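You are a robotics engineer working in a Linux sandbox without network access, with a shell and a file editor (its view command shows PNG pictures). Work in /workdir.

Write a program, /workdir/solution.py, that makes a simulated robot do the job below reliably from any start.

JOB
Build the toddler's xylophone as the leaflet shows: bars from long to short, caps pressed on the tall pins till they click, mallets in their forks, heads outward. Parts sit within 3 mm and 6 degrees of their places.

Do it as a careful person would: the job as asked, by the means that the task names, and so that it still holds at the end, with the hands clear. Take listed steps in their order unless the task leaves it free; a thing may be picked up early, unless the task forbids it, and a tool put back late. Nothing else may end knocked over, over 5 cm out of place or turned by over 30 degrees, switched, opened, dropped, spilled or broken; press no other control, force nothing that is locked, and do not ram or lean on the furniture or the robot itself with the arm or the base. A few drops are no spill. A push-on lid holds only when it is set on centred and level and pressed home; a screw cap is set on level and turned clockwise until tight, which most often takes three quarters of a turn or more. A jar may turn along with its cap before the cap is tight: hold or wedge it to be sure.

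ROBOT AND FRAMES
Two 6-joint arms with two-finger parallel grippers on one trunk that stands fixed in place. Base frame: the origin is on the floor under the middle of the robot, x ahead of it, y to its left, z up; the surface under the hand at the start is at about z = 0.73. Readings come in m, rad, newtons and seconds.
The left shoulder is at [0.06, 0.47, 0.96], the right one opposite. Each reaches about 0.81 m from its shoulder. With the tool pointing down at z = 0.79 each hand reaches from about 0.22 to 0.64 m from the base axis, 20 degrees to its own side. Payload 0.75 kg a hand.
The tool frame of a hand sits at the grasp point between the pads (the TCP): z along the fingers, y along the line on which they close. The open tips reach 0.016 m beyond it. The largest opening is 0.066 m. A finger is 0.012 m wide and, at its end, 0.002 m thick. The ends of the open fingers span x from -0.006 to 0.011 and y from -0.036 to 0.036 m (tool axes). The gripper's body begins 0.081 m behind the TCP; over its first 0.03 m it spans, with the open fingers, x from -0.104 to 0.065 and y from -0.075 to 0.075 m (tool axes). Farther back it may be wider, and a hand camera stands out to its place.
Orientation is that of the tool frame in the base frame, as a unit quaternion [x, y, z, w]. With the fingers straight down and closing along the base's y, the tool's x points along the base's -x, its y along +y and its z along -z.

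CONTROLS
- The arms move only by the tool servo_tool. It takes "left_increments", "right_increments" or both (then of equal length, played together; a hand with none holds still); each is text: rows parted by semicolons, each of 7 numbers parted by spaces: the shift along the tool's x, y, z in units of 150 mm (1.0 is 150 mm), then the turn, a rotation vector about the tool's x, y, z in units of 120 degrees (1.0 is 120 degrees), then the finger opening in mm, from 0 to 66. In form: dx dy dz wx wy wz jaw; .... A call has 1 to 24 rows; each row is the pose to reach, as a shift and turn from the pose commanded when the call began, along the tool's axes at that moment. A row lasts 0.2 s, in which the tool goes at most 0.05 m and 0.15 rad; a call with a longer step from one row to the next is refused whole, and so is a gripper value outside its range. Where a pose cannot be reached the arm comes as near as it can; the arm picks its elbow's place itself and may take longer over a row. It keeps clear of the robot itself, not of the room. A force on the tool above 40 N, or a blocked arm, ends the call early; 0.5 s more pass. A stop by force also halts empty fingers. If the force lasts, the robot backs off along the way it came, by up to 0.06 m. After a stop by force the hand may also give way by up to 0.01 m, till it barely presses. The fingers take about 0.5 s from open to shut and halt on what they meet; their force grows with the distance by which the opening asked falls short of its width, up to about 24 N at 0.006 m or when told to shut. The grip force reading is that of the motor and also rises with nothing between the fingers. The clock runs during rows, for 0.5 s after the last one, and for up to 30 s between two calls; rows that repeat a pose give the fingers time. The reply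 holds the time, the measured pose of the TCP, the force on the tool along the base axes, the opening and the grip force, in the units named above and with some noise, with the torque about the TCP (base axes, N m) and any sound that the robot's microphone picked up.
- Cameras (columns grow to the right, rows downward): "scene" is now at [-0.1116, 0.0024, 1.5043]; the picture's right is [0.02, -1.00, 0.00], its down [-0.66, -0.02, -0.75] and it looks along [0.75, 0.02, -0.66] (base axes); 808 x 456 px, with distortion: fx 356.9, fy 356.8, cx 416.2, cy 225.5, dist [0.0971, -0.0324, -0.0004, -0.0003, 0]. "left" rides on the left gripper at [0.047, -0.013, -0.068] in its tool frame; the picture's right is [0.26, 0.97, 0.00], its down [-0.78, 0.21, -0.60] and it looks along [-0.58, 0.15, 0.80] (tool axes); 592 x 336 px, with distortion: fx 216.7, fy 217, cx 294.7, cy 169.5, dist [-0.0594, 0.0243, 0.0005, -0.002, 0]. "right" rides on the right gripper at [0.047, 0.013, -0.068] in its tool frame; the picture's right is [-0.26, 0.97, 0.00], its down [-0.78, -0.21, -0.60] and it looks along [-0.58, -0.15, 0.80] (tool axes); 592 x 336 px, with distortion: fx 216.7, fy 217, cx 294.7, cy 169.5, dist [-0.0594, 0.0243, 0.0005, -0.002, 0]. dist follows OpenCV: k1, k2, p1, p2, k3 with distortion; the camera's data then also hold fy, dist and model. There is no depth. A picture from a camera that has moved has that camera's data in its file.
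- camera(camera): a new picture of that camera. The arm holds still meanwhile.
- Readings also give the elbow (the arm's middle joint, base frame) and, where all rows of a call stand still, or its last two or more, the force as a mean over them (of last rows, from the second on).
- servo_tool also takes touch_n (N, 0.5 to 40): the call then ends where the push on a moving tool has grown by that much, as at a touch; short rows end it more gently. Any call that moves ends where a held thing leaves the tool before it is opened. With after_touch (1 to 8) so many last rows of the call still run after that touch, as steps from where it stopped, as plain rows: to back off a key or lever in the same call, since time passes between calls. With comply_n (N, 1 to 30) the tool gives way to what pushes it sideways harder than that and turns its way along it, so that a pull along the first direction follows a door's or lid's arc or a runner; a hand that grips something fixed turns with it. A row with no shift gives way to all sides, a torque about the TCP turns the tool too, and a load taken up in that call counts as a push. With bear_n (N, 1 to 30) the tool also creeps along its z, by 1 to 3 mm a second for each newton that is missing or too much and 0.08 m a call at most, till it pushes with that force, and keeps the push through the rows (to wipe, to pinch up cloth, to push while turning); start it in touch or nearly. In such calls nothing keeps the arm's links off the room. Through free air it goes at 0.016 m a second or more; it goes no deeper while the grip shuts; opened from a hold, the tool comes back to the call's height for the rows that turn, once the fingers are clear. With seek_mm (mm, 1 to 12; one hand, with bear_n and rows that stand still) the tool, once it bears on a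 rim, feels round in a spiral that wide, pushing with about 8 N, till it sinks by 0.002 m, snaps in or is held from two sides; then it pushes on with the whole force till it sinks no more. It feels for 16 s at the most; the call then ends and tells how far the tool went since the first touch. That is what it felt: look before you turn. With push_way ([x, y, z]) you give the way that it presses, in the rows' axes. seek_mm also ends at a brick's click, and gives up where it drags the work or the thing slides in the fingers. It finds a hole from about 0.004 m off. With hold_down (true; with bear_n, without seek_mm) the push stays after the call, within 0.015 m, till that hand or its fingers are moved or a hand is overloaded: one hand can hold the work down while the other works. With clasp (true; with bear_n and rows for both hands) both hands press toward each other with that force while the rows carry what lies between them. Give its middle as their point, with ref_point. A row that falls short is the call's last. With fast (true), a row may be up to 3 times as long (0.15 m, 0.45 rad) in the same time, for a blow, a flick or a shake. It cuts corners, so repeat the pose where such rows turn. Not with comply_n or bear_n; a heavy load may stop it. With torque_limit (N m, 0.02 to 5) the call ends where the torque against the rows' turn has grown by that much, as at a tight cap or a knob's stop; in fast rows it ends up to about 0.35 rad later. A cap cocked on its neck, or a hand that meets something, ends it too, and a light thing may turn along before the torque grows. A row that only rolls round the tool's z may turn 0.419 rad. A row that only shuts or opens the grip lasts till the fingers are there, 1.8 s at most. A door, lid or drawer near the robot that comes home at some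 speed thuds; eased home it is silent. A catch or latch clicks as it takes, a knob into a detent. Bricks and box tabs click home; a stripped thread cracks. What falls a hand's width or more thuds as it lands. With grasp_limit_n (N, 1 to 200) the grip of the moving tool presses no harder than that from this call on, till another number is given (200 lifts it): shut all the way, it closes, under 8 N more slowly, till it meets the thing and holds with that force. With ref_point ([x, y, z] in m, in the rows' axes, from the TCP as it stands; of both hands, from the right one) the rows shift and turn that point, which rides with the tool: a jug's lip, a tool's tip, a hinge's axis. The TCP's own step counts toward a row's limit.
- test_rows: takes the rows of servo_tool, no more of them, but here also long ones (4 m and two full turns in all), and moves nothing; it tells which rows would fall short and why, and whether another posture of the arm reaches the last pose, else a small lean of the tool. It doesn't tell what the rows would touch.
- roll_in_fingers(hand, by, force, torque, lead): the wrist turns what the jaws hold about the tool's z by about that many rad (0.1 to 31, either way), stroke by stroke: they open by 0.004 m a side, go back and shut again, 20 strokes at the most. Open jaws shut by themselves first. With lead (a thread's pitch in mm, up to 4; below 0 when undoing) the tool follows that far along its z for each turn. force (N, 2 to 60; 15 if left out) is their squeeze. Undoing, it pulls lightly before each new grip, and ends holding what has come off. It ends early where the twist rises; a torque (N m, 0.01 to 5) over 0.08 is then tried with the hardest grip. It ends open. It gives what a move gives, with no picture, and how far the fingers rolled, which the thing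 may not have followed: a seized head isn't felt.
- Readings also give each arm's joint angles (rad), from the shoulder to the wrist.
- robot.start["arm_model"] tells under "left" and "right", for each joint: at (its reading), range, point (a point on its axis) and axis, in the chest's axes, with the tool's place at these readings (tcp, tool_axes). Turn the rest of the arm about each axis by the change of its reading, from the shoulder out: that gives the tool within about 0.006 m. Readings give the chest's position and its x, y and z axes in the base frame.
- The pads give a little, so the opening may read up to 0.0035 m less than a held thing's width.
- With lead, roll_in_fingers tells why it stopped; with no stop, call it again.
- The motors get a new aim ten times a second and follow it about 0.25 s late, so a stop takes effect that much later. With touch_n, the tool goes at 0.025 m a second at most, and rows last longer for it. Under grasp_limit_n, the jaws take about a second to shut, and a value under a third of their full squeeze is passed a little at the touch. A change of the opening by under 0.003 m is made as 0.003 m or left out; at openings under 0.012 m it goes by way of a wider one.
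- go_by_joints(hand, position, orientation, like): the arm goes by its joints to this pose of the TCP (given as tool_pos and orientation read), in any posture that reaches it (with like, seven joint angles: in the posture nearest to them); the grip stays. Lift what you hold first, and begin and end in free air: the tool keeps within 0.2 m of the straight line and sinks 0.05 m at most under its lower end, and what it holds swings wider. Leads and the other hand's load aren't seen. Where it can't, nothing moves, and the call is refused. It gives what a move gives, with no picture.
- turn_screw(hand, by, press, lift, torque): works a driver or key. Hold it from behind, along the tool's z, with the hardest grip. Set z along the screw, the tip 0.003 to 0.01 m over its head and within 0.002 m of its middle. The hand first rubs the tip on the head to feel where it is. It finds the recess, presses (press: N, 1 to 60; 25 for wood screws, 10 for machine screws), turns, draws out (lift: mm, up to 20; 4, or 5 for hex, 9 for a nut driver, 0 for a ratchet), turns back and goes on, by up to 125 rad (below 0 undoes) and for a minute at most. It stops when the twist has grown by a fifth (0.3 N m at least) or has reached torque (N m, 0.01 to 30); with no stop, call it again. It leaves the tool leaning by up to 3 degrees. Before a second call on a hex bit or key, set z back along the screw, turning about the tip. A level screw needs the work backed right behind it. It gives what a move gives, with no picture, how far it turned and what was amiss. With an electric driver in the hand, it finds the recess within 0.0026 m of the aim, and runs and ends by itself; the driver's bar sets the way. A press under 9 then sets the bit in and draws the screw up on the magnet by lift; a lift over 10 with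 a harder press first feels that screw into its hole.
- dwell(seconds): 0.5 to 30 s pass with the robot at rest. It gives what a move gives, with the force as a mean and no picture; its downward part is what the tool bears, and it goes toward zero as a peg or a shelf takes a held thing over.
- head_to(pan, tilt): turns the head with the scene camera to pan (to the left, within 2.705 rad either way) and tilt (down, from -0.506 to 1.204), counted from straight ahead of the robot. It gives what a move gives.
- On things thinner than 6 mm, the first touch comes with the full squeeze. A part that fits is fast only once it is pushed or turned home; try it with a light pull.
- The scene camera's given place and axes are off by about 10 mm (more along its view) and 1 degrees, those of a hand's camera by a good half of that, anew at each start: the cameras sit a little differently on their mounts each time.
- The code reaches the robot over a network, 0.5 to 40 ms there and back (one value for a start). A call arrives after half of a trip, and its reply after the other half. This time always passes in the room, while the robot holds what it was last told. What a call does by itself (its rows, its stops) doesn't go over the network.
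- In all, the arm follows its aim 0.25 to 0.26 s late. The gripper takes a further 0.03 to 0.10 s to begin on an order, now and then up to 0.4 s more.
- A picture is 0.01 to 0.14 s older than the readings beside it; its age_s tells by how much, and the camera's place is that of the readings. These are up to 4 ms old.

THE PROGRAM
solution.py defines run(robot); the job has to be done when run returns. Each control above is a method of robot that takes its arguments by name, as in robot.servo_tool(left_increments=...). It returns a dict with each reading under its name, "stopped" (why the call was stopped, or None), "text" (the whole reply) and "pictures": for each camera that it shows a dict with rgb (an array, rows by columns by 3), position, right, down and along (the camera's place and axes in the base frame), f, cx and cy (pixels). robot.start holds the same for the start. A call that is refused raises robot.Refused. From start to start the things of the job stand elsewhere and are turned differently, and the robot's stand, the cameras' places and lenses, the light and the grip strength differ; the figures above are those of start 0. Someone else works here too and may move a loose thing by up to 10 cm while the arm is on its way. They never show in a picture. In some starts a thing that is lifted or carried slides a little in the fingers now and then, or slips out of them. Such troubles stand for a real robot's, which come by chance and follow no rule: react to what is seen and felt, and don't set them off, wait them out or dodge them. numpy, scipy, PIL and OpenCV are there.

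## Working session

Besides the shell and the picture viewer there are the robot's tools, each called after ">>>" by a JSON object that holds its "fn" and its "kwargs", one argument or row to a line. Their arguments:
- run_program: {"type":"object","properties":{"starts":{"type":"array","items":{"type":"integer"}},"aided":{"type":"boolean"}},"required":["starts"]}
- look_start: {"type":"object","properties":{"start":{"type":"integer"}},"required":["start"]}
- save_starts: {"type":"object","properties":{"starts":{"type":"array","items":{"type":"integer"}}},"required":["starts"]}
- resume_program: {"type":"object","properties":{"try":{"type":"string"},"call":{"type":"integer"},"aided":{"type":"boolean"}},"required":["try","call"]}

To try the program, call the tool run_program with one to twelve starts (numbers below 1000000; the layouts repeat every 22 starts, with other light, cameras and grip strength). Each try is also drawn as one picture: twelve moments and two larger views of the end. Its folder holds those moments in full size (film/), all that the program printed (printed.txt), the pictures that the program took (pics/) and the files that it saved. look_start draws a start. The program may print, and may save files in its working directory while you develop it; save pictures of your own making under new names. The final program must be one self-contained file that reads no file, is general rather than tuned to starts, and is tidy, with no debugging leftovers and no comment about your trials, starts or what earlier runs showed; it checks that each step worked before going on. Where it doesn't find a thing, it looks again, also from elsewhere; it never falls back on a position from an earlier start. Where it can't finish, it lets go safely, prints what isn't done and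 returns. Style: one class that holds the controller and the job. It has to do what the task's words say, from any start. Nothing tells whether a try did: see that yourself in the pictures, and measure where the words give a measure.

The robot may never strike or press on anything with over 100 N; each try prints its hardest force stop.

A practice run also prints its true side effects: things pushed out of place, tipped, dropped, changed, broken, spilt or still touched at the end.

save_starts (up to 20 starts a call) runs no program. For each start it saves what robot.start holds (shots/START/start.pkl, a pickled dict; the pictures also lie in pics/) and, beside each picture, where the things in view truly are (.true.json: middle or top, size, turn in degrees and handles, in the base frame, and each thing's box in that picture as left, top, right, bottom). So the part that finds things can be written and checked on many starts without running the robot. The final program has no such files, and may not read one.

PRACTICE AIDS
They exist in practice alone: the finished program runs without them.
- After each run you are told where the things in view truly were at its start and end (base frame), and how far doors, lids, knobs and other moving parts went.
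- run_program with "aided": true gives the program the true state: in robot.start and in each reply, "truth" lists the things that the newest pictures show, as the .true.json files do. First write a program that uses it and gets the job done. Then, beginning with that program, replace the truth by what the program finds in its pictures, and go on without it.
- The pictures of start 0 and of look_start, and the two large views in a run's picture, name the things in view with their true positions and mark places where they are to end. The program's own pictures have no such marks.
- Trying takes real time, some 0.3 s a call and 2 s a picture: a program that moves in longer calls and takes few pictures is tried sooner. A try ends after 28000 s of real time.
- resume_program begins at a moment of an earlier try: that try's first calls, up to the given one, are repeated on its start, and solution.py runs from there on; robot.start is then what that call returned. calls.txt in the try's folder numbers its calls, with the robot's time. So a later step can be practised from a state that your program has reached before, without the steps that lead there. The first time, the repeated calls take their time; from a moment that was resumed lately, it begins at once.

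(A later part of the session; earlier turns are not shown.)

```bash
cd /workdir; ls; ls dev; wc -l src/*; awk '$1>=221' runs/041_start154/o.txt | grep -v '  frame' | cut -c1-175 | head -120
```

```text
__pycache__
dev
pics
runs
shots
solution.py
src
src_v21
src_v23
src_v24
src_v25
src_v27
src_v33
src_v37
start0
v
a1.py
a2.py
a3.py
a4.py
a5.py
a6.py
a7.py
a8.py
a9.py
ba1.pkl
ba1.py
base0.py
cal.pkl
cal.py
calls.py
dev.py
e1.py
e2.py
e3.py
endsheet.py
ev.sh
final.sh
final_038.py
fing.pkl
fing.py
fing2.py
grip.pkl
heldcaps.pkl
main.py
mk.sh
off.py
plot.py
recs.pkl
sheet.py
snap.py
snap.txt
sub.py
t1.py
t10.py
t11.py
t12.py
t13.py
t14.py
t15.py
t16.py
t17.py
t18.py
t19.py
t2.py
t20.py
t21.py
t22.py
t23.py
t24.py
t25.py
t26.py
t27.py
t3.py
t30.py
t31.py
t32.py
t33.py
t34.py
t35.py
t36.py
t37.py
t38.py
t39.py
t4.py
t40.py
t41.py
t42.py
t43.py
t44.py
t45.py
t46.py
t47.py
t48.py
t49.py
t5.py
t50.py
t51.py
t52.py
t53.py
t54.py
t6.py
t7.py
t8.py
t9.py
tri.sh
vis0.py
x1.py
x10.py
x11.py
x12.py
x13.py
x14.py
x2.py
x3.py
x4.py
x5.py
x6.py
x7.py
x8.py
x9.py
zoom.py
   178 src/a_geometry.py
   362 src/b_models.py
   337 src/c_vision.py
   360 src/d_control.py
   224 src/e_survey.py
   192 src/f_plan.py
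   347 src/g_job.py
   190 src/h_run.py
  2190 total
221 429   check orange bar None
221 429 SETBACK the orange bar isn't as it was
233 453 found orange bar [539.8  98.6  53.5 -66.3 -24.2  16.3] 1.00 127
233 453 route orange bar right rest [ 280.     0.     4.2   29.9  -51.8 -111. ] cost 7.64 [514.7  78.7  67.8] az 51 tilt 44 xz -0.61 lee 0.13
236 461   check orange bar [545.4 102.6  52.2 -66.2 -22.   18.4] d [ 5.6  4.  -1.3] 0.76 98
239 465   check orange bar [546.2 103.   52.5 -66.  -22.2  18. ] d [0.8 0.4 0.3] 0.75 94
240 465   check orange bar [550.5 105.2  51.6 -65.5 -21.7  18.3] d [ 5.1  2.6 -0.6] 0.72 89
242 468   check orange bar [550.6 105.5  51.6 -65.2 -21.8  18.3] d [0.1 0.3 0. ] 0.71 86
243 468   check orange bar None
243 468 SETBACK the orange bar isn't as it was
253 491 found orange bar [539.5  98.5  54.  -66.7 -24.4  16.6] 1.00 110
253 491 route orange bar right rest [280.   -0.    4.2 -45.2 -26.1  56. ] cost 7.74 [517.2  81.3  65.2] az 51 tilt 44 xz 0.61 lee 0.11
256 497   check orange bar None
256 497 SETBACK the orange bar isn't as it was
264 509 found orange bar [539.8  98.   53.8 -65.8 -23.8  16.7] 0.97 115
266 514   check orange bar [539.1  98.2  53.3 -66.9 -23.9  16.6] d [-0.6  0.2 -0.5] 0.98 126
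266 514 SHOVE orange bar left [539.1  98.2  53.3 -66.9 -23.9  16.6] [547.5  90.1  83.9] az -90 tilt 35 xz 0.57 way [-19.6  40.5   0. ] end [523.9 129.7  54.8   0.    0.   25.9
269 525   check orange bar None
269 525 SETBACK the orange bar isn't as it was
276 540 found orange bar [539.8  97.9  53.7 -65.5 -23.7  16.7] 0.98 116
278 548   check orange bar [538.9  97.8  53.9 -66.9 -24.1  16.4] d [-0.9 -0.1  0.3] 0.99 132
278 548 SHOVE orange bar left [538.9  97.8  53.9 -66.9 -24.1  16.4] [543.9  86.3  86.2] az -60 tilt 25 xz 0.42 way [-19.6  40.5   0. ] end [523.7 129.3  55.7   0.    0.   25.8
281 558   check orange bar [539.9  98.2  53.5 -67.  -23.2  17.3] d [ 1.   0.4 -0.5] 0.95 61
294 589 found orange bar [522.3 119.6  55.9  88.4  25.9  26.6] 0.99 136
294 589 FAILED the orange bar
294 589 route yellow bar left rest [ 280.     0.    -3.5    0.     0.  -135. ] cost 1.98 [573.1 416.8  19. ] az 158 tilt 10 xz 0.17 lee 0.24
296 594   check yellow bar [571.5 416.1   6.5   0.6   0.3 158.8] d [-0.4 -1.2  1.6] 0.92 122
300 601   check yellow bar [572.4 415.9   5.6   0.9   0.8 158.8] d [ 0.9 -0.2 -0.8] 0.99 127
302 604   gripped w 23.0 short -1.1 [ 2.2 -0.   1.7]
303 605 route yellow bar left rest [ 280.     0.    -3.5    0.     0.  -135. ] cost 1.78 [279.2  -0.8   9.3] az -135 tilt 10 xz 0.17 lee 0.36
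305 610   held d [-0.4 -0.6  0. ] [ 0.  -0.  -0.4] 0.99 98
311 618 route yellow bar left final cost 0.58 [288.1  10.8   7.7] az -135 tilt 30 xz 0.50 lee 0.35
313 620   check yellow bar [ 277.     0.6   -2.9   -0.    -0.3 -135.4] d [-0.4  0.6  0.6] 0.96 129
317 626   check yellow bar [ 277.4    0.5   -3.    -0.5   -0.9 -135.4] d [ 0.4 -0.1 -0.1] 0.98 128
319 629   gripped w 23.0 short 0.1 [ 0.6 -0.   0.6]
320 631 route yellow bar left final cost 0.44 [532.9  30.8  50.4] az 0 tilt 30 xz 0.50 lee 0.13
323 639   held d [-0.4 -0.5  2.6] [-0.   0.1 -0.5] 0.91 92
329 651   held d [-0.1 -0.  -0.3] [-0.3  0.4 -0.2] 0.87 88
329 651   lined [ 0.3  0.9 27.6  0.3  0.7 27. ] 0.8
333 658   held d [0.2 0.  0.2] [ 0.3 -0.3  0.3] 0.88 89
333 658   lined [-0.  -0.6 27.2 -0.  -0.5 27.5] 0.2
335 661   held d [ 0.  -0.   0.1] [ 0.6 -0.2  0.6] 0.90 90
335 661   lined [-0.7 -0.7  9.8 -0.7 -0.4 10.6] 0.0
341 666   verify yellow bar [0.4 0.6 0.9 0.4 0.3 0.3] 0.98 107
341 666 DONE the yellow bar
341 666 route green bar right rest [280.    0.   -3.5   0.   -0.  120. ] cost 2.00 [ 588.3 -382.4   19.2] az -1 tilt 20 xz 0.34 lee 0.23
344 672   check green bar [ 592.8 -381.9    4.6   -0.3    0.6  179.1] d [ 1.1  0.5 -1.8] 0.87 135
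348 678   check green bar [ 593.2 -381.9    5.1   -0.7    2.4  179. ] d [0.4 0.  0.5] 0.88 120
350 680   gripped w 23.0 short 0.4 [-2.1  0.  -1. ]
351 682 route green bar right rest [280.    0.   -3.5  -0.   -0.  120. ] cost 1.94 [282.8  -4.9   9.5] az 120 tilt 20 xz 0.34 lee 0.42
354 690   held d [-0.6  0.3  1.5] [-0.1 -0.3 -0. ] 0.92 95
358 697 route green bar right final cost 0.89 [289.8 -16.2   6.8] az 120 tilt 35 xz 0.57 lee 0.42
360 698   check green bar [281.2  -2.1  -4.6   0.1  -0.  119.8] d [-0.6  0.3 -1.1] 0.88 132
364 705   check green bar [281.1  -1.7  -4.4  -0.4  -0.1 119.9] d [-0.1  0.3  0.2] 0.92 130
366 708   gripped w 23.0 short 0.6 [ 1.   0.  -0.5]
367 709 route green bar right final cost 0.68 [531.4 -13.7  50.7] az 0 tilt 35 xz 0.57 lee 0.11
370 717   held d [-0.5  0.3  1.1] [0.9 0.8 0.2] 0.87 95
377 731   held d [-0.1  0.   0.1] [0.1 0.  0.1] 0.86 94
377 731   lined [ 0.5  0.5 26.4  0.5  0.7 26.3] 0.3
380 736   held d [-0.1 -0.  -0.1] [0.  0.1 0.1] 0.85 89
380 736   lined [-0.1 -0.4 25.8 -0.1 -0.3 25.4] 0.3
382 738   held d [ 0.2 -0.  -0.1] [ 0.3 -0.2  0.2] 0.84 87
382 738   lined [-0.3 -0.8 11.6 -0.3 -0.7 11.6] 0.0
387 744   verify green bar [1.  0.2 0.5 1.  0.3 1. ] 0.91 126
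387 744 DONE the green bar
387 744 route teal bar right final cost 0.22 [ 586.6 -271.7   17.4] az 1 tilt 25 xz 0.42 lee 0.25
389 746   check teal bar [ 592.1 -270.3    4.9   -0.6    0.1    2.1] d [ 1.1  1.3 -0.5] 0.85 127
394 755   check teal bar [ 592.3 -270.2    4.9   -2.1    0.1    2.1] d [0.2 0.  0. ] 0.89 133
396 757   gripped w 23.0 short 0.5 [0.3 0.  0.1]
397 759 route teal bar right final cost 0.21 [542.7 -58.1  51.5] az 0 tilt 25 xz 0.42 lee 0.17
399 761   held d [ 0.5  1.3 -0.5] [ 0.3 -1.3 -0.9] 0.73 74
402 766   held d [-0.8 -0.8  2.5] [0.  3.3 1.2] 0.82 89
402 766   lined [ 0.5  0.2 24.5  0.6  1.6 20.2] 3.5
404 769   held d [ 0.1 -0.   0.1] [ 0.2 -0.3  0. ] 0.83 89
404 769   lined [-0.2 -0.1 26.7 -0.2  0.  27.4] 0.6
406 772   held d [-0.2 -0.  -0.2] [-0.2  0.3  0. ] 0.85 92
406 772   lined [-0.4 -0.7  9.4 -0.4 -0.4  9.5] 0.0
412 778   verify teal bar [0.  0.6 0.7 0.  0.5 0.7] 0.88 114
412 778 DONE the teal bar
412 778 route blue bar left rest [280.    0.   -3.5  -0.    0.  180. ] cost 1.43 [485.  322.8  18.2] az -159 tilt 20 xz 0.34 lee 0.38
415 785   check blue bar [482.1 320.6   5.4  -0.4  -0.1  21. ] d [ 0.2 -1.   0. ] 0.95 138
419 791   check blue bar [482.4 320.5   5.4  -0.9   0.3  21. ] d [ 0.3 -0.1  0. ] 0.99 125
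421 794   gripped w 23.0 short 0.1 [1.7 0.  0.8]
422 795 route blue bar left rest [280.   -0.   -3.5  -0.    0.  180. ] cost 1.36 [281.5  -0.    9.1] az 180 tilt 20 xz 0.34 lee 0.19
424 800   held d [-1.6 -0.3  3.2] [-1.6  0.8 -0.3] 0.88 84
428 806 route blue bar right final cost 0.22 [281.7   2.    9.3] az 180 tilt 20 xz 0.34 lee 0.19
431 814   check blue bar [ 277.4    1.7   -4.    -0.2    0.6 -179.8] d [-0.9 -0.4 -0.5] 0.88 128
434 818   check blue bar [ 278.     1.6   -3.7   -1.     1.8 -179.8] d [ 0.6 -0.1  0.3] 0.87 127
436 821   gripped w 23.0 short -0.9 [ 0.9 -0.   1.2]
437 822 route blue bar right final cost 0.05 [ 544.4 -102.2   51.4] az 0 tilt 20 xz 0.34 lee 0.26
440 830   held d [-0.6  0.3 -0.5] [-0.3  0.1  0.1] 0.80 86
442 832   held d [ 0.1 -0.  -0.1] [-0.1 -0.2 -0. ] 0.74 80
442 832   lined [-0.1  0.6 25.5 -0.1  0.4 25.7] 0.4
444 835   held d [-0.1 -0.  -0.2] [-0.5  0.3 -0.1] 0.80 86
444 835   lined [ 0.3 -0.1 10.1  0.3 -0.3  9.9] 0.0
448 840   verify blue bar [0.3 0.6 0.9 0.3 0.7 0.7] 0.88 111
448 840 DONE the blue bar
448 840 route purple bar right final cost 0.59 [ 607.3 -469.1   17. ] az 29 tilt 15 xz 0.26 lee 0.39
451 847   check purple bar [ 608.5 -466.4    5.4   -0.2   -0.1   28.8] d [-0.8  1.6  2. ] 0.83 116
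454 850   check purple bar [ 608.5 -466.7    5.3   -1.3   -0.8   28.9] d [ 0.1 -0.3 -0.2] 0.87 122
457 854   gripped w 23.0 short -0.6 [0.3 0.  1.1]
458 855 route purple bar right final cost 0.11 [ 544.9 -146.    51.9] az 0 tilt 15 xz 0.26 lee 0.33
461 864   held d [0.1 0.9 0.3] [-0.  -1.  -0.8] 0.79 80
465 872   held d [-0.3 -0.4  1.5] [-1.   1.6  0.3] 0.82 83
465 872   lined [-0.1  0.5 24.8 -0.1  0.7 23. ] 1.8
471 884   held d [-0.  -0.  -0.1] [0.4 0.1 0.2] 0.80 83
471 884   lined [ 0.3 -0.6 25.9  0.3 -0.1 25.9] 0.5
473 886   held d [-0.  -0.1 -0.1] [-0.1  0.1  0.2] 0.85 88
473 886   lined [ 0.4 -0.7 11.4  0.4 -0.1 11.1] 0.0
477 891   verify purple bar [0.3 1.  0.7 0.3 0.4 0.5] 0.93 113
477 891 DONE the purple bar
477 891 route pink bar left rest [280.    0.   -3.5   0.   -0.    0. ] cost 3.19 [678.2 345.   19.5] az -8 tilt 20 xz -0.34 lee 0.17
480 898   check pink bar [693.5 341.    5.3   0.9   0.2 171.9] d [-0.4 -1.9  1.4] 0.92 110
483 901   check pink bar [694.3 341.    4.9   0.8   0.5 171.9] d [ 0.9  0.  -0.3] 0.90 112
485 904   gripped w 23.0 short -1.0 [ 2.6 -0.   0.4]
486 906 route pink bar left rest [310.  -60.   -3.5   0.    0.  120. ] cost 1.74 [300.9 -44.3  10.8] az -60 tilt 20 xz -0.34 lee 0.33
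488 910   held d [ 0.2 -0.2 -0.1] [-0.5 -1.1  0.1] 0.88 89
494 918 route pink bar right final cost 0.01 [312.1 -62.6   7.7] az 120 tilt 30 xz 0.50 lee 0.48
497 926   check pink bar [309.8 -58.2  -2.8  -0.2  -0.3 120.1] d [ 0.3 -0.1  0.7] 0.85 115
501 932   check pink bar [310.1 -58.5  -3.2   0.2  -0.7 120. ] d [ 0.4 -0.3 -0.4] 0.95 131
```

```bash
cd /workdir; cat src/g_job.py
```

```text
    # ------------------------------------------------------------ taking and putting

    def make_room(self, hand):
        self.park(HANDS[1 - HANDS.index(hand)])

    def check_on(self, hand, part, slack):
        """Measures a part afresh that should be in the hand's sight. It may have been moved or be gone."""
        view, before = self.look(hand), self.where(part)
        steps = np.linspace(-slack, slack, 15)
        moves = grid(steps, steps, (-3 * MM, 0, 3 * MM), (0, -3 * DEG, 3 * DEG))
        around = pose(about(EZ, moves[:, 3]) @ before[:3, :3], before[:3, 3] + moves[:, :3])
        guess = best_placements([view], part.outline, around, blur=2)[0]
        guess[2, 3] = before[2, 3]
        fit = self.measure(view, part, guess, self.blockers(part), (6, 4, 3, 2, 1.5, 1.5))
        self.note("check", view, part, fit, before)
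        part.seat, part.T = None, fit and fit.T
        if not fit:
            self.last_seen = before[:3, 3]
            self.find_parts([view], fallen=True)
        change = np.full(6, np.inf) if part.T is None else to_twist(inv(before) @ part.T)
        if length(change[:3]) > slack + 4 * MM or length(change[3:]) > 12 * DEG:
            raise Setback(f"the {part.name} isn't as it was")
        self.last_seen = None

    def peer_at(self, hand, part):
        """Takes a last look at a part right under the fingers. If their shadow dims its edges, its pose is kept."""
        view = self.look(hand)
        covariance = spread_in(part.T, (2, 2, 0.8), (0.7, 0.7, 2))
        fit = fit_outline([view], part.outline, part.T, covariance, (4, 3, 2, 1.5, 1.5), boxes=self.blockers(part))
        self.note("check", view, part, fit, part.T)
        if fit.share > 0.78 and fit.strain < 16:
            part.T = fit.T
        elif fit.share < 0.5 or part.kind != "cap":
            self.check_on(hand, part, 4 * MM)

    def study(self, part):
        """Measures a loose part from right above it."""
        hand, T = self.overlook(part.T[:3, 3], np.random.uniform(-0.8, 0.8), 0.1)
        self.make_room(hand)
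        self.jaw[hand] = 66 * MM
        self.travel(hand, T)
        self.check_on(hand, part, 15 * MM)

    def way_from(self, part, place):
        """The route of a loose part, with the grip in which it is taken."""
        lowest = sorted(corners_of(moved(part.T, part.boxes))[0], key=lambda corner: corner[2])[:4]
        part.T = shift(z=max(0, min(self.floor(corner) - corner[2] for corner in lowest))) @ part.T
        takes = {hand: self.takes(hand, part, part.T) for hand in HANDS}
        route = self.route(part, place, {hand: (part.grips, takes[hand][0]) for hand in HANDS})
        return route, route and inv(part.T) @ takes[route.hand][1][route.grip]

    def shove(self, part, hand, tool, way, end):
        """Pushes a loose part with the shut fingertips, from that pose of the tool along the way."""
        grip = inv(part.T) @ tool
        self.note("shove", part, hand, tool, way, end)
        self.make_room(hand)
        self.jaw[hand] = 0
        self.travel(hand, shift(z=0.035) @ tool @ shift(z=-0.02))
        self.check_on(hand, part, 12 * MM)
        start = pose(tool[:3, :3], apply(part.T @ grip, TIP)) @ shift(*-TIP)
        hover = corners_of(moved(part.T, part.boxes))[..., 2].max() - apply(start, TIP)[2] + 8 * MM
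        self.travel(hand, shift(z=hover + 8 * MM) @ start)
        self.land(hand, shift(z=hover) @ start, (TIP,), 1.5 * MM)
        part.T, part.shoves, self.last_seen = None, part.shoves + 1, end[:3, 3]
        self.mishaps.append(start)
        self.lower_to(hand, apply(start, TIP)[2] - 4 * MM, TIP)
        self.slide(hand, way + 6 * MM * unit(way), 4 * MM)
        self.rise(hand, 0.035)

    def hover_over_frame(self, hand, grip, point):
        """Brings a point of the empty hand a little above where it is in a pose that is given in the frame's axes."""
        self.make_room(hand)
        self.travel(hand, shift(z=17 * MM) @ self.frame() @ grip)
        for tolerance in (np.inf, 0.8 * MM):
            if not self.sight_frame(self.look(hand)):
                self.find_frame(hand)
                raise Setback("the frame isn't where it was")
            self.land(hand, self.frame() @ grip, (point,), tolerance)

    def hemmed_in(self, part):
        """Tells whether a loose part lies close behind the frame, and the frame may still be drawn away from it."""
        x, y, z = (inv(self.frame()) @ part.T)[:3, 3]
        behind = PLATE_FAR - 0.015 < x < PLATE_FAR + 0.05 and abs(y) < PLATE_HALF_WIDTH + 0.03 and z < RAIL_TOP
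        return behind and not self.frame_drawn

    def draw_frame(self, hand):
        """Draws the frame toward the robot by the inner fork on that hand's side."""
        fork = pose(leaning(0, 30 * DEG), [FORK_X, SIDE[hand] * FORK_Y[0], PLATE_TOP + 7 * MM]) @ shift(*-PAD)
        self.jaw[hand] = 24 * MM
        self.hover_over_frame(hand, shift(z=0.025) @ fork, PAD)
        self.frame_drawn = True
        if self.lower_to(hand, apply(fork, PAD)[2], step=2.5 * MM) > 4 * MM:
            raise Setback("the fingers don't get down round the fork")
        before = apply(self.tool(hand), PAD)
        try:
            self.set_jaw(hand, 0)
            self.glide(hand, -FRAME_DRAW * EX)
        finally:
            self.state[self.FRAME_STATE][:2] += (apply(self.tool(hand), PAD) - before)[:2]
            self.doubt[self.FRAME_STATE, self.FRAME_STATE] += np.diag(self.FRAME_DOUBT / 3) ** 2
            self.set_jaw(hand, 24 * MM)
        self.rise(hand, 0.035)
        self.find_frame(hand)

    def pick(self, part, place):
        """Grips a loose part in a way that suits its place. For one that lies awkwardly, room is made first."""
        side = "left" if place.seat[1, 3] > 0 else "right"
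        if self.hemmed_in(part) and len(self.mishaps) > 5:
            return self.draw_frame(side)
        route, grip = self.way_from(part, place)
        if not route or route.cost > AWKWARD:
            self.study(part)
            route, grip = self.way_from(part, place)
        if not route or route.cost > AWKWARD + 3 * part.shoves:
            push = self.best_push(part)
            if self.hemmed_in(part) and not (push and push[0] < AWKWARD):
                return self.draw_frame(side)
            if push and (not route or push[0] < route.cost):
                return self.shove(part, *push[1:])
        if not route:
            part.snags, self.last_seen = part.snags + 1, part.T[:3, 3]
            raise Setback(f"no hand can take the {part.name} there")
        T, hand, squared = part.T, route.hand, part.grips[route.grip]
        self.note("route", part, route, T @ grip)
        self.make_room(hand)
        self.jaw[hand] = min(width_in(part, grip) + JAW_SPARE, 66 * MM)
        self.travel(hand, shift(z=0.035) @ T @ grip @ shift(z=-0.03))
        self.check_on(hand, part, 12 * MM)
        hover = corners_of(moved(part.T, part.boxes))[..., 2].max() - apply(part.T @ grip, PAD)[2] + 10 * MM
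        self.travel(hand, shift(z=hover + 8 * MM) @ part.T @ grip)
        for _ in range(3):
            self.land(hand, shift(z=hover) @ part.T @ grip, tolerance=1.2 * MM)
            self.peer_at(hand, part)
            if length((apply(self.tool(hand), PAD) - apply(part.T @ grip, PAD))[:2]) < 1.8 * MM:
                break
        short = self.lower_to(hand, apply(part.T @ grip, PAD)[2], step=2.5 * MM)
        if short > 3.5 * MM:
            raise Setback(f"the fingers don't get down round the {part.name}")
        if self.reading[hand + "_contact_force"][2] > 9:
            # Fingertips that bear on the table would jam as they shut.
            self.slide(hand, 5 * MM * EZ)
        self.set_jaw(hand, 0)
        off = (apply(inv(part.T @ grip) @ self.tool(hand), PAD) - PAD) * [1, 0, 1]
        part.in_hand = part.gripped = shift(*-off) @ inv(squared)
        self.held[hand], part.T = part, None
        part.width, part.widest, part.failures = width_in(part, squared), width_in(part, grip), 0
        self.note("gripped", hand, part, short, off)
        self.check_grip(hand)
        self.rise(hand, 0.03)

    def check_grip(self, hand):
        """Makes sure by the opening that the part is between the fingers."""
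        part = self.held[hand]
        if not part.width - 5 * MM < self.reading[hand + "_grip_width"] < part.widest + 3 * MM:
            self.last_seen = apply(self.tool(hand), PAD)
            self.let_go(hand)
            raise Setback(f"the {part.name} isn't in the grip")

    def let_go(self, hand):
        """Opens the fingers and lifts the hand off. Returns where the part was."""
        part = self.held[hand]
        T, self.held[hand], part.in_hand = self.tool(hand) @ part.in_hand, None, None
        self.set_jaw(hand, max(part.width, self.reading[hand + "_grip_width"]) + JAW_SPARE)
        self.rise(hand, 0.035)
        return T

    def fit_in_hand(self, view, part):
        """Fits a held part in a view whose pose is given in the tool's axes."""
        def fitted(start, reaches=(2, 1.5, 1.5, 1.5)):
            pitch = 1.5 if part.kind == "mallet" else 4
            return fit_outline([view], part.outline, start, spread_in(start, (3, 1.5, 3), (1.5, pitch, 1.5)), reaches)

        def agreement(fit):
            return fit.count * fit.share

        if part.kind == "cap":
            # A cap seen end on shows little of its depth and lean, so these are kept near what they were at the grip.
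            covariance = spread_in(SIGHT @ part.gripped[:3, :3], (2, 0.7, 1.2), (0.7, 1.4, 1))
            starts = pose(np.eye(3), grid((0, -1, 1, -2, 2), (0, -0.7, 0.7), [0]) @ SIGHT * MM) @ part.gripped
            fits = [fit_outline([view], part.outline, part.gripped, covariance, (1.5,) * 3, start) for start in starts]
            return max(fits, key=lambda fit: fit.share - 0.008 * fit.strain)
        fit = fitted(part.in_hand)
        if fit.share < 0.85:
            fit = max(fit, fitted(part.in_hand, (5, 4, 3, 2, 1.5, 1.5)), key=agreement)
        if fit.share < 0.85:
            slips = grid(np.arange(-14, 15, 2) * MM, [0], np.arange(-14, 15, 2) * MM, np.arange(-30, 31, 3) * DEG)
            around = pose(about(EY, slips[:, 3]), PAD + slips[:, :3]) @ shift(*-PAD) @ part.in_hand
            starts = best_placements([view], part.outline, around, blur=1.5)
            if part.width == 2 * HEAD_RADIUS:
                # Held by its round head, a mallet can also swing sideways.
                swings = about(unit(np.cross(EX, part.in_hand[1, :3])), np.arange(-13, 14, 2) * DEG)
                starts += list(part.in_hand @ pose(swings, np.zeros(3)))
            slipped = max((fitted(start, (3, 2, 1.5, 1.5)) for start in starts), key=agreement)
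            if slipped.share > max(0.65, fit.share + 0.1):
                fit = max(fit, slipped, key=agreement)
        return fit

    def inspect(self, hand, over_frame=True):
        """Measures how the part sits in the fingers, and where the hand is over the frame."""
        self.check_grip(hand)
        part, view = self.held[hand], self.look(hand)
        own = SimpleNamespace(**{**vars(view), "T": self.camera_mount(hand)})
        fit = self.fit_in_hand(own, part)
        self.note("held", own, part, fit)
        # Little of a cap shows between the fingers, and its bevel may be too faint to be seen.
        share, count = (0.4, 9) if part.kind == "cap" else (0.5, 15)
        if fit.share < share or fit.count < count:
            if over_frame:
                raise Setback(f"the {part.name} can't be made out in the fingers")
            return
        before, part.in_hand = part.in_hand, fit.T
        if part.kind == "cap" and cap_upset(own, fit.T):
            part.gripped, part.in_hand = part.gripped @ UPSIDE_DOWN, fit.T @ UPSIDE_DOWN
        if length(to_twist(inv(before) @ part.in_hand)[3:]) > 10 * DEG:
            raise Setback(f"the {part.name} sits otherwise in the fingers than it did")
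        self.doubt[self.FRAME_STATE, self.FRAME_STATE] += np.diag([0.3 * MM, 0.3 * MM, 0.05 * DEG]) ** 2
        if over_frame and not self.sight_frame(view):
            self.rise(hand, 0.035)
            self.find_frame(hand)
            raise Setback("the frame isn't where it was")

    def misfit(self, hand, seat):
        """How far the held part's marks are from where the seat has them, and by what angle it leans."""
        part = self.held[hand]
        T, goal = self.tool(hand) @ part.in_hand, self.frame() @ seat
        axis = 0 if part.kind == "mallet" else 2
        return apply(T, part.marks) - apply(goal, part.marks), np.arccos(min(1, T[:3, axis] @ goal[:3, axis]))

    def line_up(self, hand, seat, hover, tolerance):
        """Brings the held part to that height right above its seat."""
        part = self.held[hand]

        def goal():
            return shift(z=hover) @ self.frame() @ seat @ inv(part.in_hand)

        self.travel(hand, shift(z=0.014) @ goal())
        self.inspect(hand)
        for attempt in range(5):
            if leeway(self.joints_for(hand, goal())) < -0.03:
                raise Setback(f"the {part.name} doesn't reach its place in this grip")
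            self.land(hand, goal(), apply(part.in_hand, part.marks), 0.7 * tolerance)
            self.inspect(hand)
            miss, lean = self.misfit(hand, seat)
            self.note("lined", miss, lean)
            if length(miss[:, :2]).max() < tolerance * (1 + 0.15 * attempt) and lean < 4 * DEG:
                return
        raise Setback(f"the {part.name} can't be lined up")

    def put_aside(self, hand, T):
        """Sets the held part down on the table."""
        part = self.held[hand]
        self.travel(hand, shift(z=0.025) @ T @ inv(part.in_hand))
        if part.failures < PATIENCE:
            self.inspect(hand, over_frame=False)
        self.land(hand, shift(z=8 * MM) @ T @ inv(part.in_hand))
        if self.lower_to(hand, T[2, 3] - MM, part.in_hand[:3, 3]) > 12 * MM:
            raise Setback(f"the {part.name} doesn't get down to the table")
        there = self.let_go(hand)
        part.T = pose(T[:3, :3], np.r_[there[:2, 3], T[2, 3]])

    def put_bar(self, hand, place, seat):
        part = self.held[hand]
        self.line_up(hand, seat, TALL_PIN - RAIL_TOP + 4 * MM, 0.7 * MM)
        middle = part.in_hand[:3, 3]
        self.lower_to(hand, seat[2, 3] + 11 * MM, middle)
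        self.inspect(hand)
        miss = self.misfit(hand, seat)[0]
        self.note("lined", miss, 0)
        if length(miss[:, :2]).max() > 2.2 * MM or miss[:, 2].max() > SHORT_PIN - RAIL_TOP - 1.5 * MM:
            raise Setback(f"the {part.name} doesn't go over its pins")
        self.lower_to(hand, seat[2, 3], part.in_hand[:3, 3], 2.5 * MM)

    def put_cap(self, hand, place, seat):
        part, on_tip = self.held[hand], TALL_PIN + CAP_HEIGHT / 2
        for _ in range(4):
            self.line_up(hand, seat, on_tip + 2 * MM - CAP_SEAT, 0.6 * MM)
            middle = part.in_hand[:3, 3]
            self.slide(hand, EZ * (on_tip - 5.5 * MM - apply(self.tool(hand), middle)[2]))
            miss = self.misfit(hand, seat)[0][0]
            self.note("entered", miss * 1000)
            if miss[2] < on_tip - 2.5 * MM - CAP_SEAT and length(miss[:2]) < 1.6 * MM:
                self.lower_to(hand, CAP_SEAT + 2 * MM, middle)
                return self.press(hand, place, (12, 18, 24, 30))
        raise Setback("the cap doesn't find its pin")

    def put_mallet(self, hand, place, seat):
        """A mallet is set in anew if it has drifted along its handle, or has slid off a fork's prong."""
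        aim = seat
        for attempt in range(3):
            if attempt:
                self.rise(hand, 0.025)
            self.line_up(hand, aim, 18 * MM, 1.0 * MM)
            self.lower_to(hand, seat[2, 3] + 1.5 * MM, self.held[hand].in_hand[:3, 3])
            self.inspect(hand)
            self.note("lined", *self.misfit(hand, seat))
            across, along, _ = (self.misfit(hand, seat)[0] @ self.frame()[:3, :3]).T
            if abs(along.mean()) < (1.3 + 0.3 * attempt) * MM and abs(across).max() < 7 * MM:
                break
            aim = shift(y=-0.7 * along.mean()) @ aim

    def deliver(self, hand, place, aside=False):
        """Takes the held part to its place or, if this grip won't do for that, to a rest on the table."""
        part = self.held[hand]
        reluctance = 50 * (aside or part.failures >= PATIENCE)
        route = self.route(part, place, {hand: (inv(part.in_hand)[None], np.zeros(1))}, reluctance)
        self.note("route", part, route, route and route.T @ inv(part.in_hand))
        if not route or (route.final and (aside or part.failures > PATIENCE)):
            return self.put_aside(hand, self.any_rest(hand))
        if not route.final:
            return self.put_aside(hand, route.T)
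        seat = inv(self.frame()) @ route.T
        {"bar": self.put_bar, "cap": self.put_cap, "mallet": self.put_mallet}[part.kind](hand, place, seat)
        part.seat, place.part = seat, part
        self.let_go(hand)
        view = self.look(hand)
        self.sight_frame(view)
        self.verify(view, place)

    def press_home(self, place):
        """Presses a cap that sits on its pin with the shut fingertips."""
        part, best = place.part, {}
        for hand in HANDS:
            costs, tools = self.holds(hand, part, self.where(part), part.grips, True, self.surroundings(part))
            best[hand] = costs.min(), tools[costs.argmin()][:3, :3]
        hand = min(HANDS, key=lambda hand: best[hand][0])
        on_top = inv(self.frame()) @ pose(best[hand][1], apply(self.where(part), CAP_HEIGHT / 2 * EZ)) @ shift(*-TIP)
        self.jaw[hand] = 0
        self.hover_over_frame(hand, shift(z=8 * MM) @ on_top, TIP)
        self.lower_to(hand, apply(on_top, TIP)[2] + MM, TIP)
        self.mishaps.append(self.tool(hand))
        self.press(hand, place, (18, 26, 32, 37))
        self.rise(hand, 0.035)

    def verify(self, view, place):
        """Looks if a part sits in its place. Returns its pose as the view shows it, or None."""
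        part, T = place.part, self.where(place.part)
        covariance = spread_in(T, (2, 2, 1), (0.7, 0.7, 2))
        fit = fit_outline([view], part.outline, T, covariance, (5, 3, 2, 1.5, 1.5), boxes=self.blockers(part))
        marks = apply(inv(self.frame()) @ fit.T, part.marks)
        misses = min((abs(ends - apply(place.seat, part.marks)) for ends in (marks, marks[::-1])), key=np.max)
        self.note("verify", view, part, fit, misses)
        seated = fit.share > 0.6 and length(misses[:, :2]).max() < 2.5 * MM and misses[:, 2].max() < 3.5 * MM
        place.done = place.clicked if part.kind == "cap" else seated
        if seated and part.kind == "bar" and length(view.T[:3, 3] - T[:3, 3]) < 0.16:
            part.seat = inv(self.frame()) @ flat(*fit.T[:2, 3], BAR_SEAT, heading(fit.T))
        return fit.T if fit.share > 0.6 else None
```

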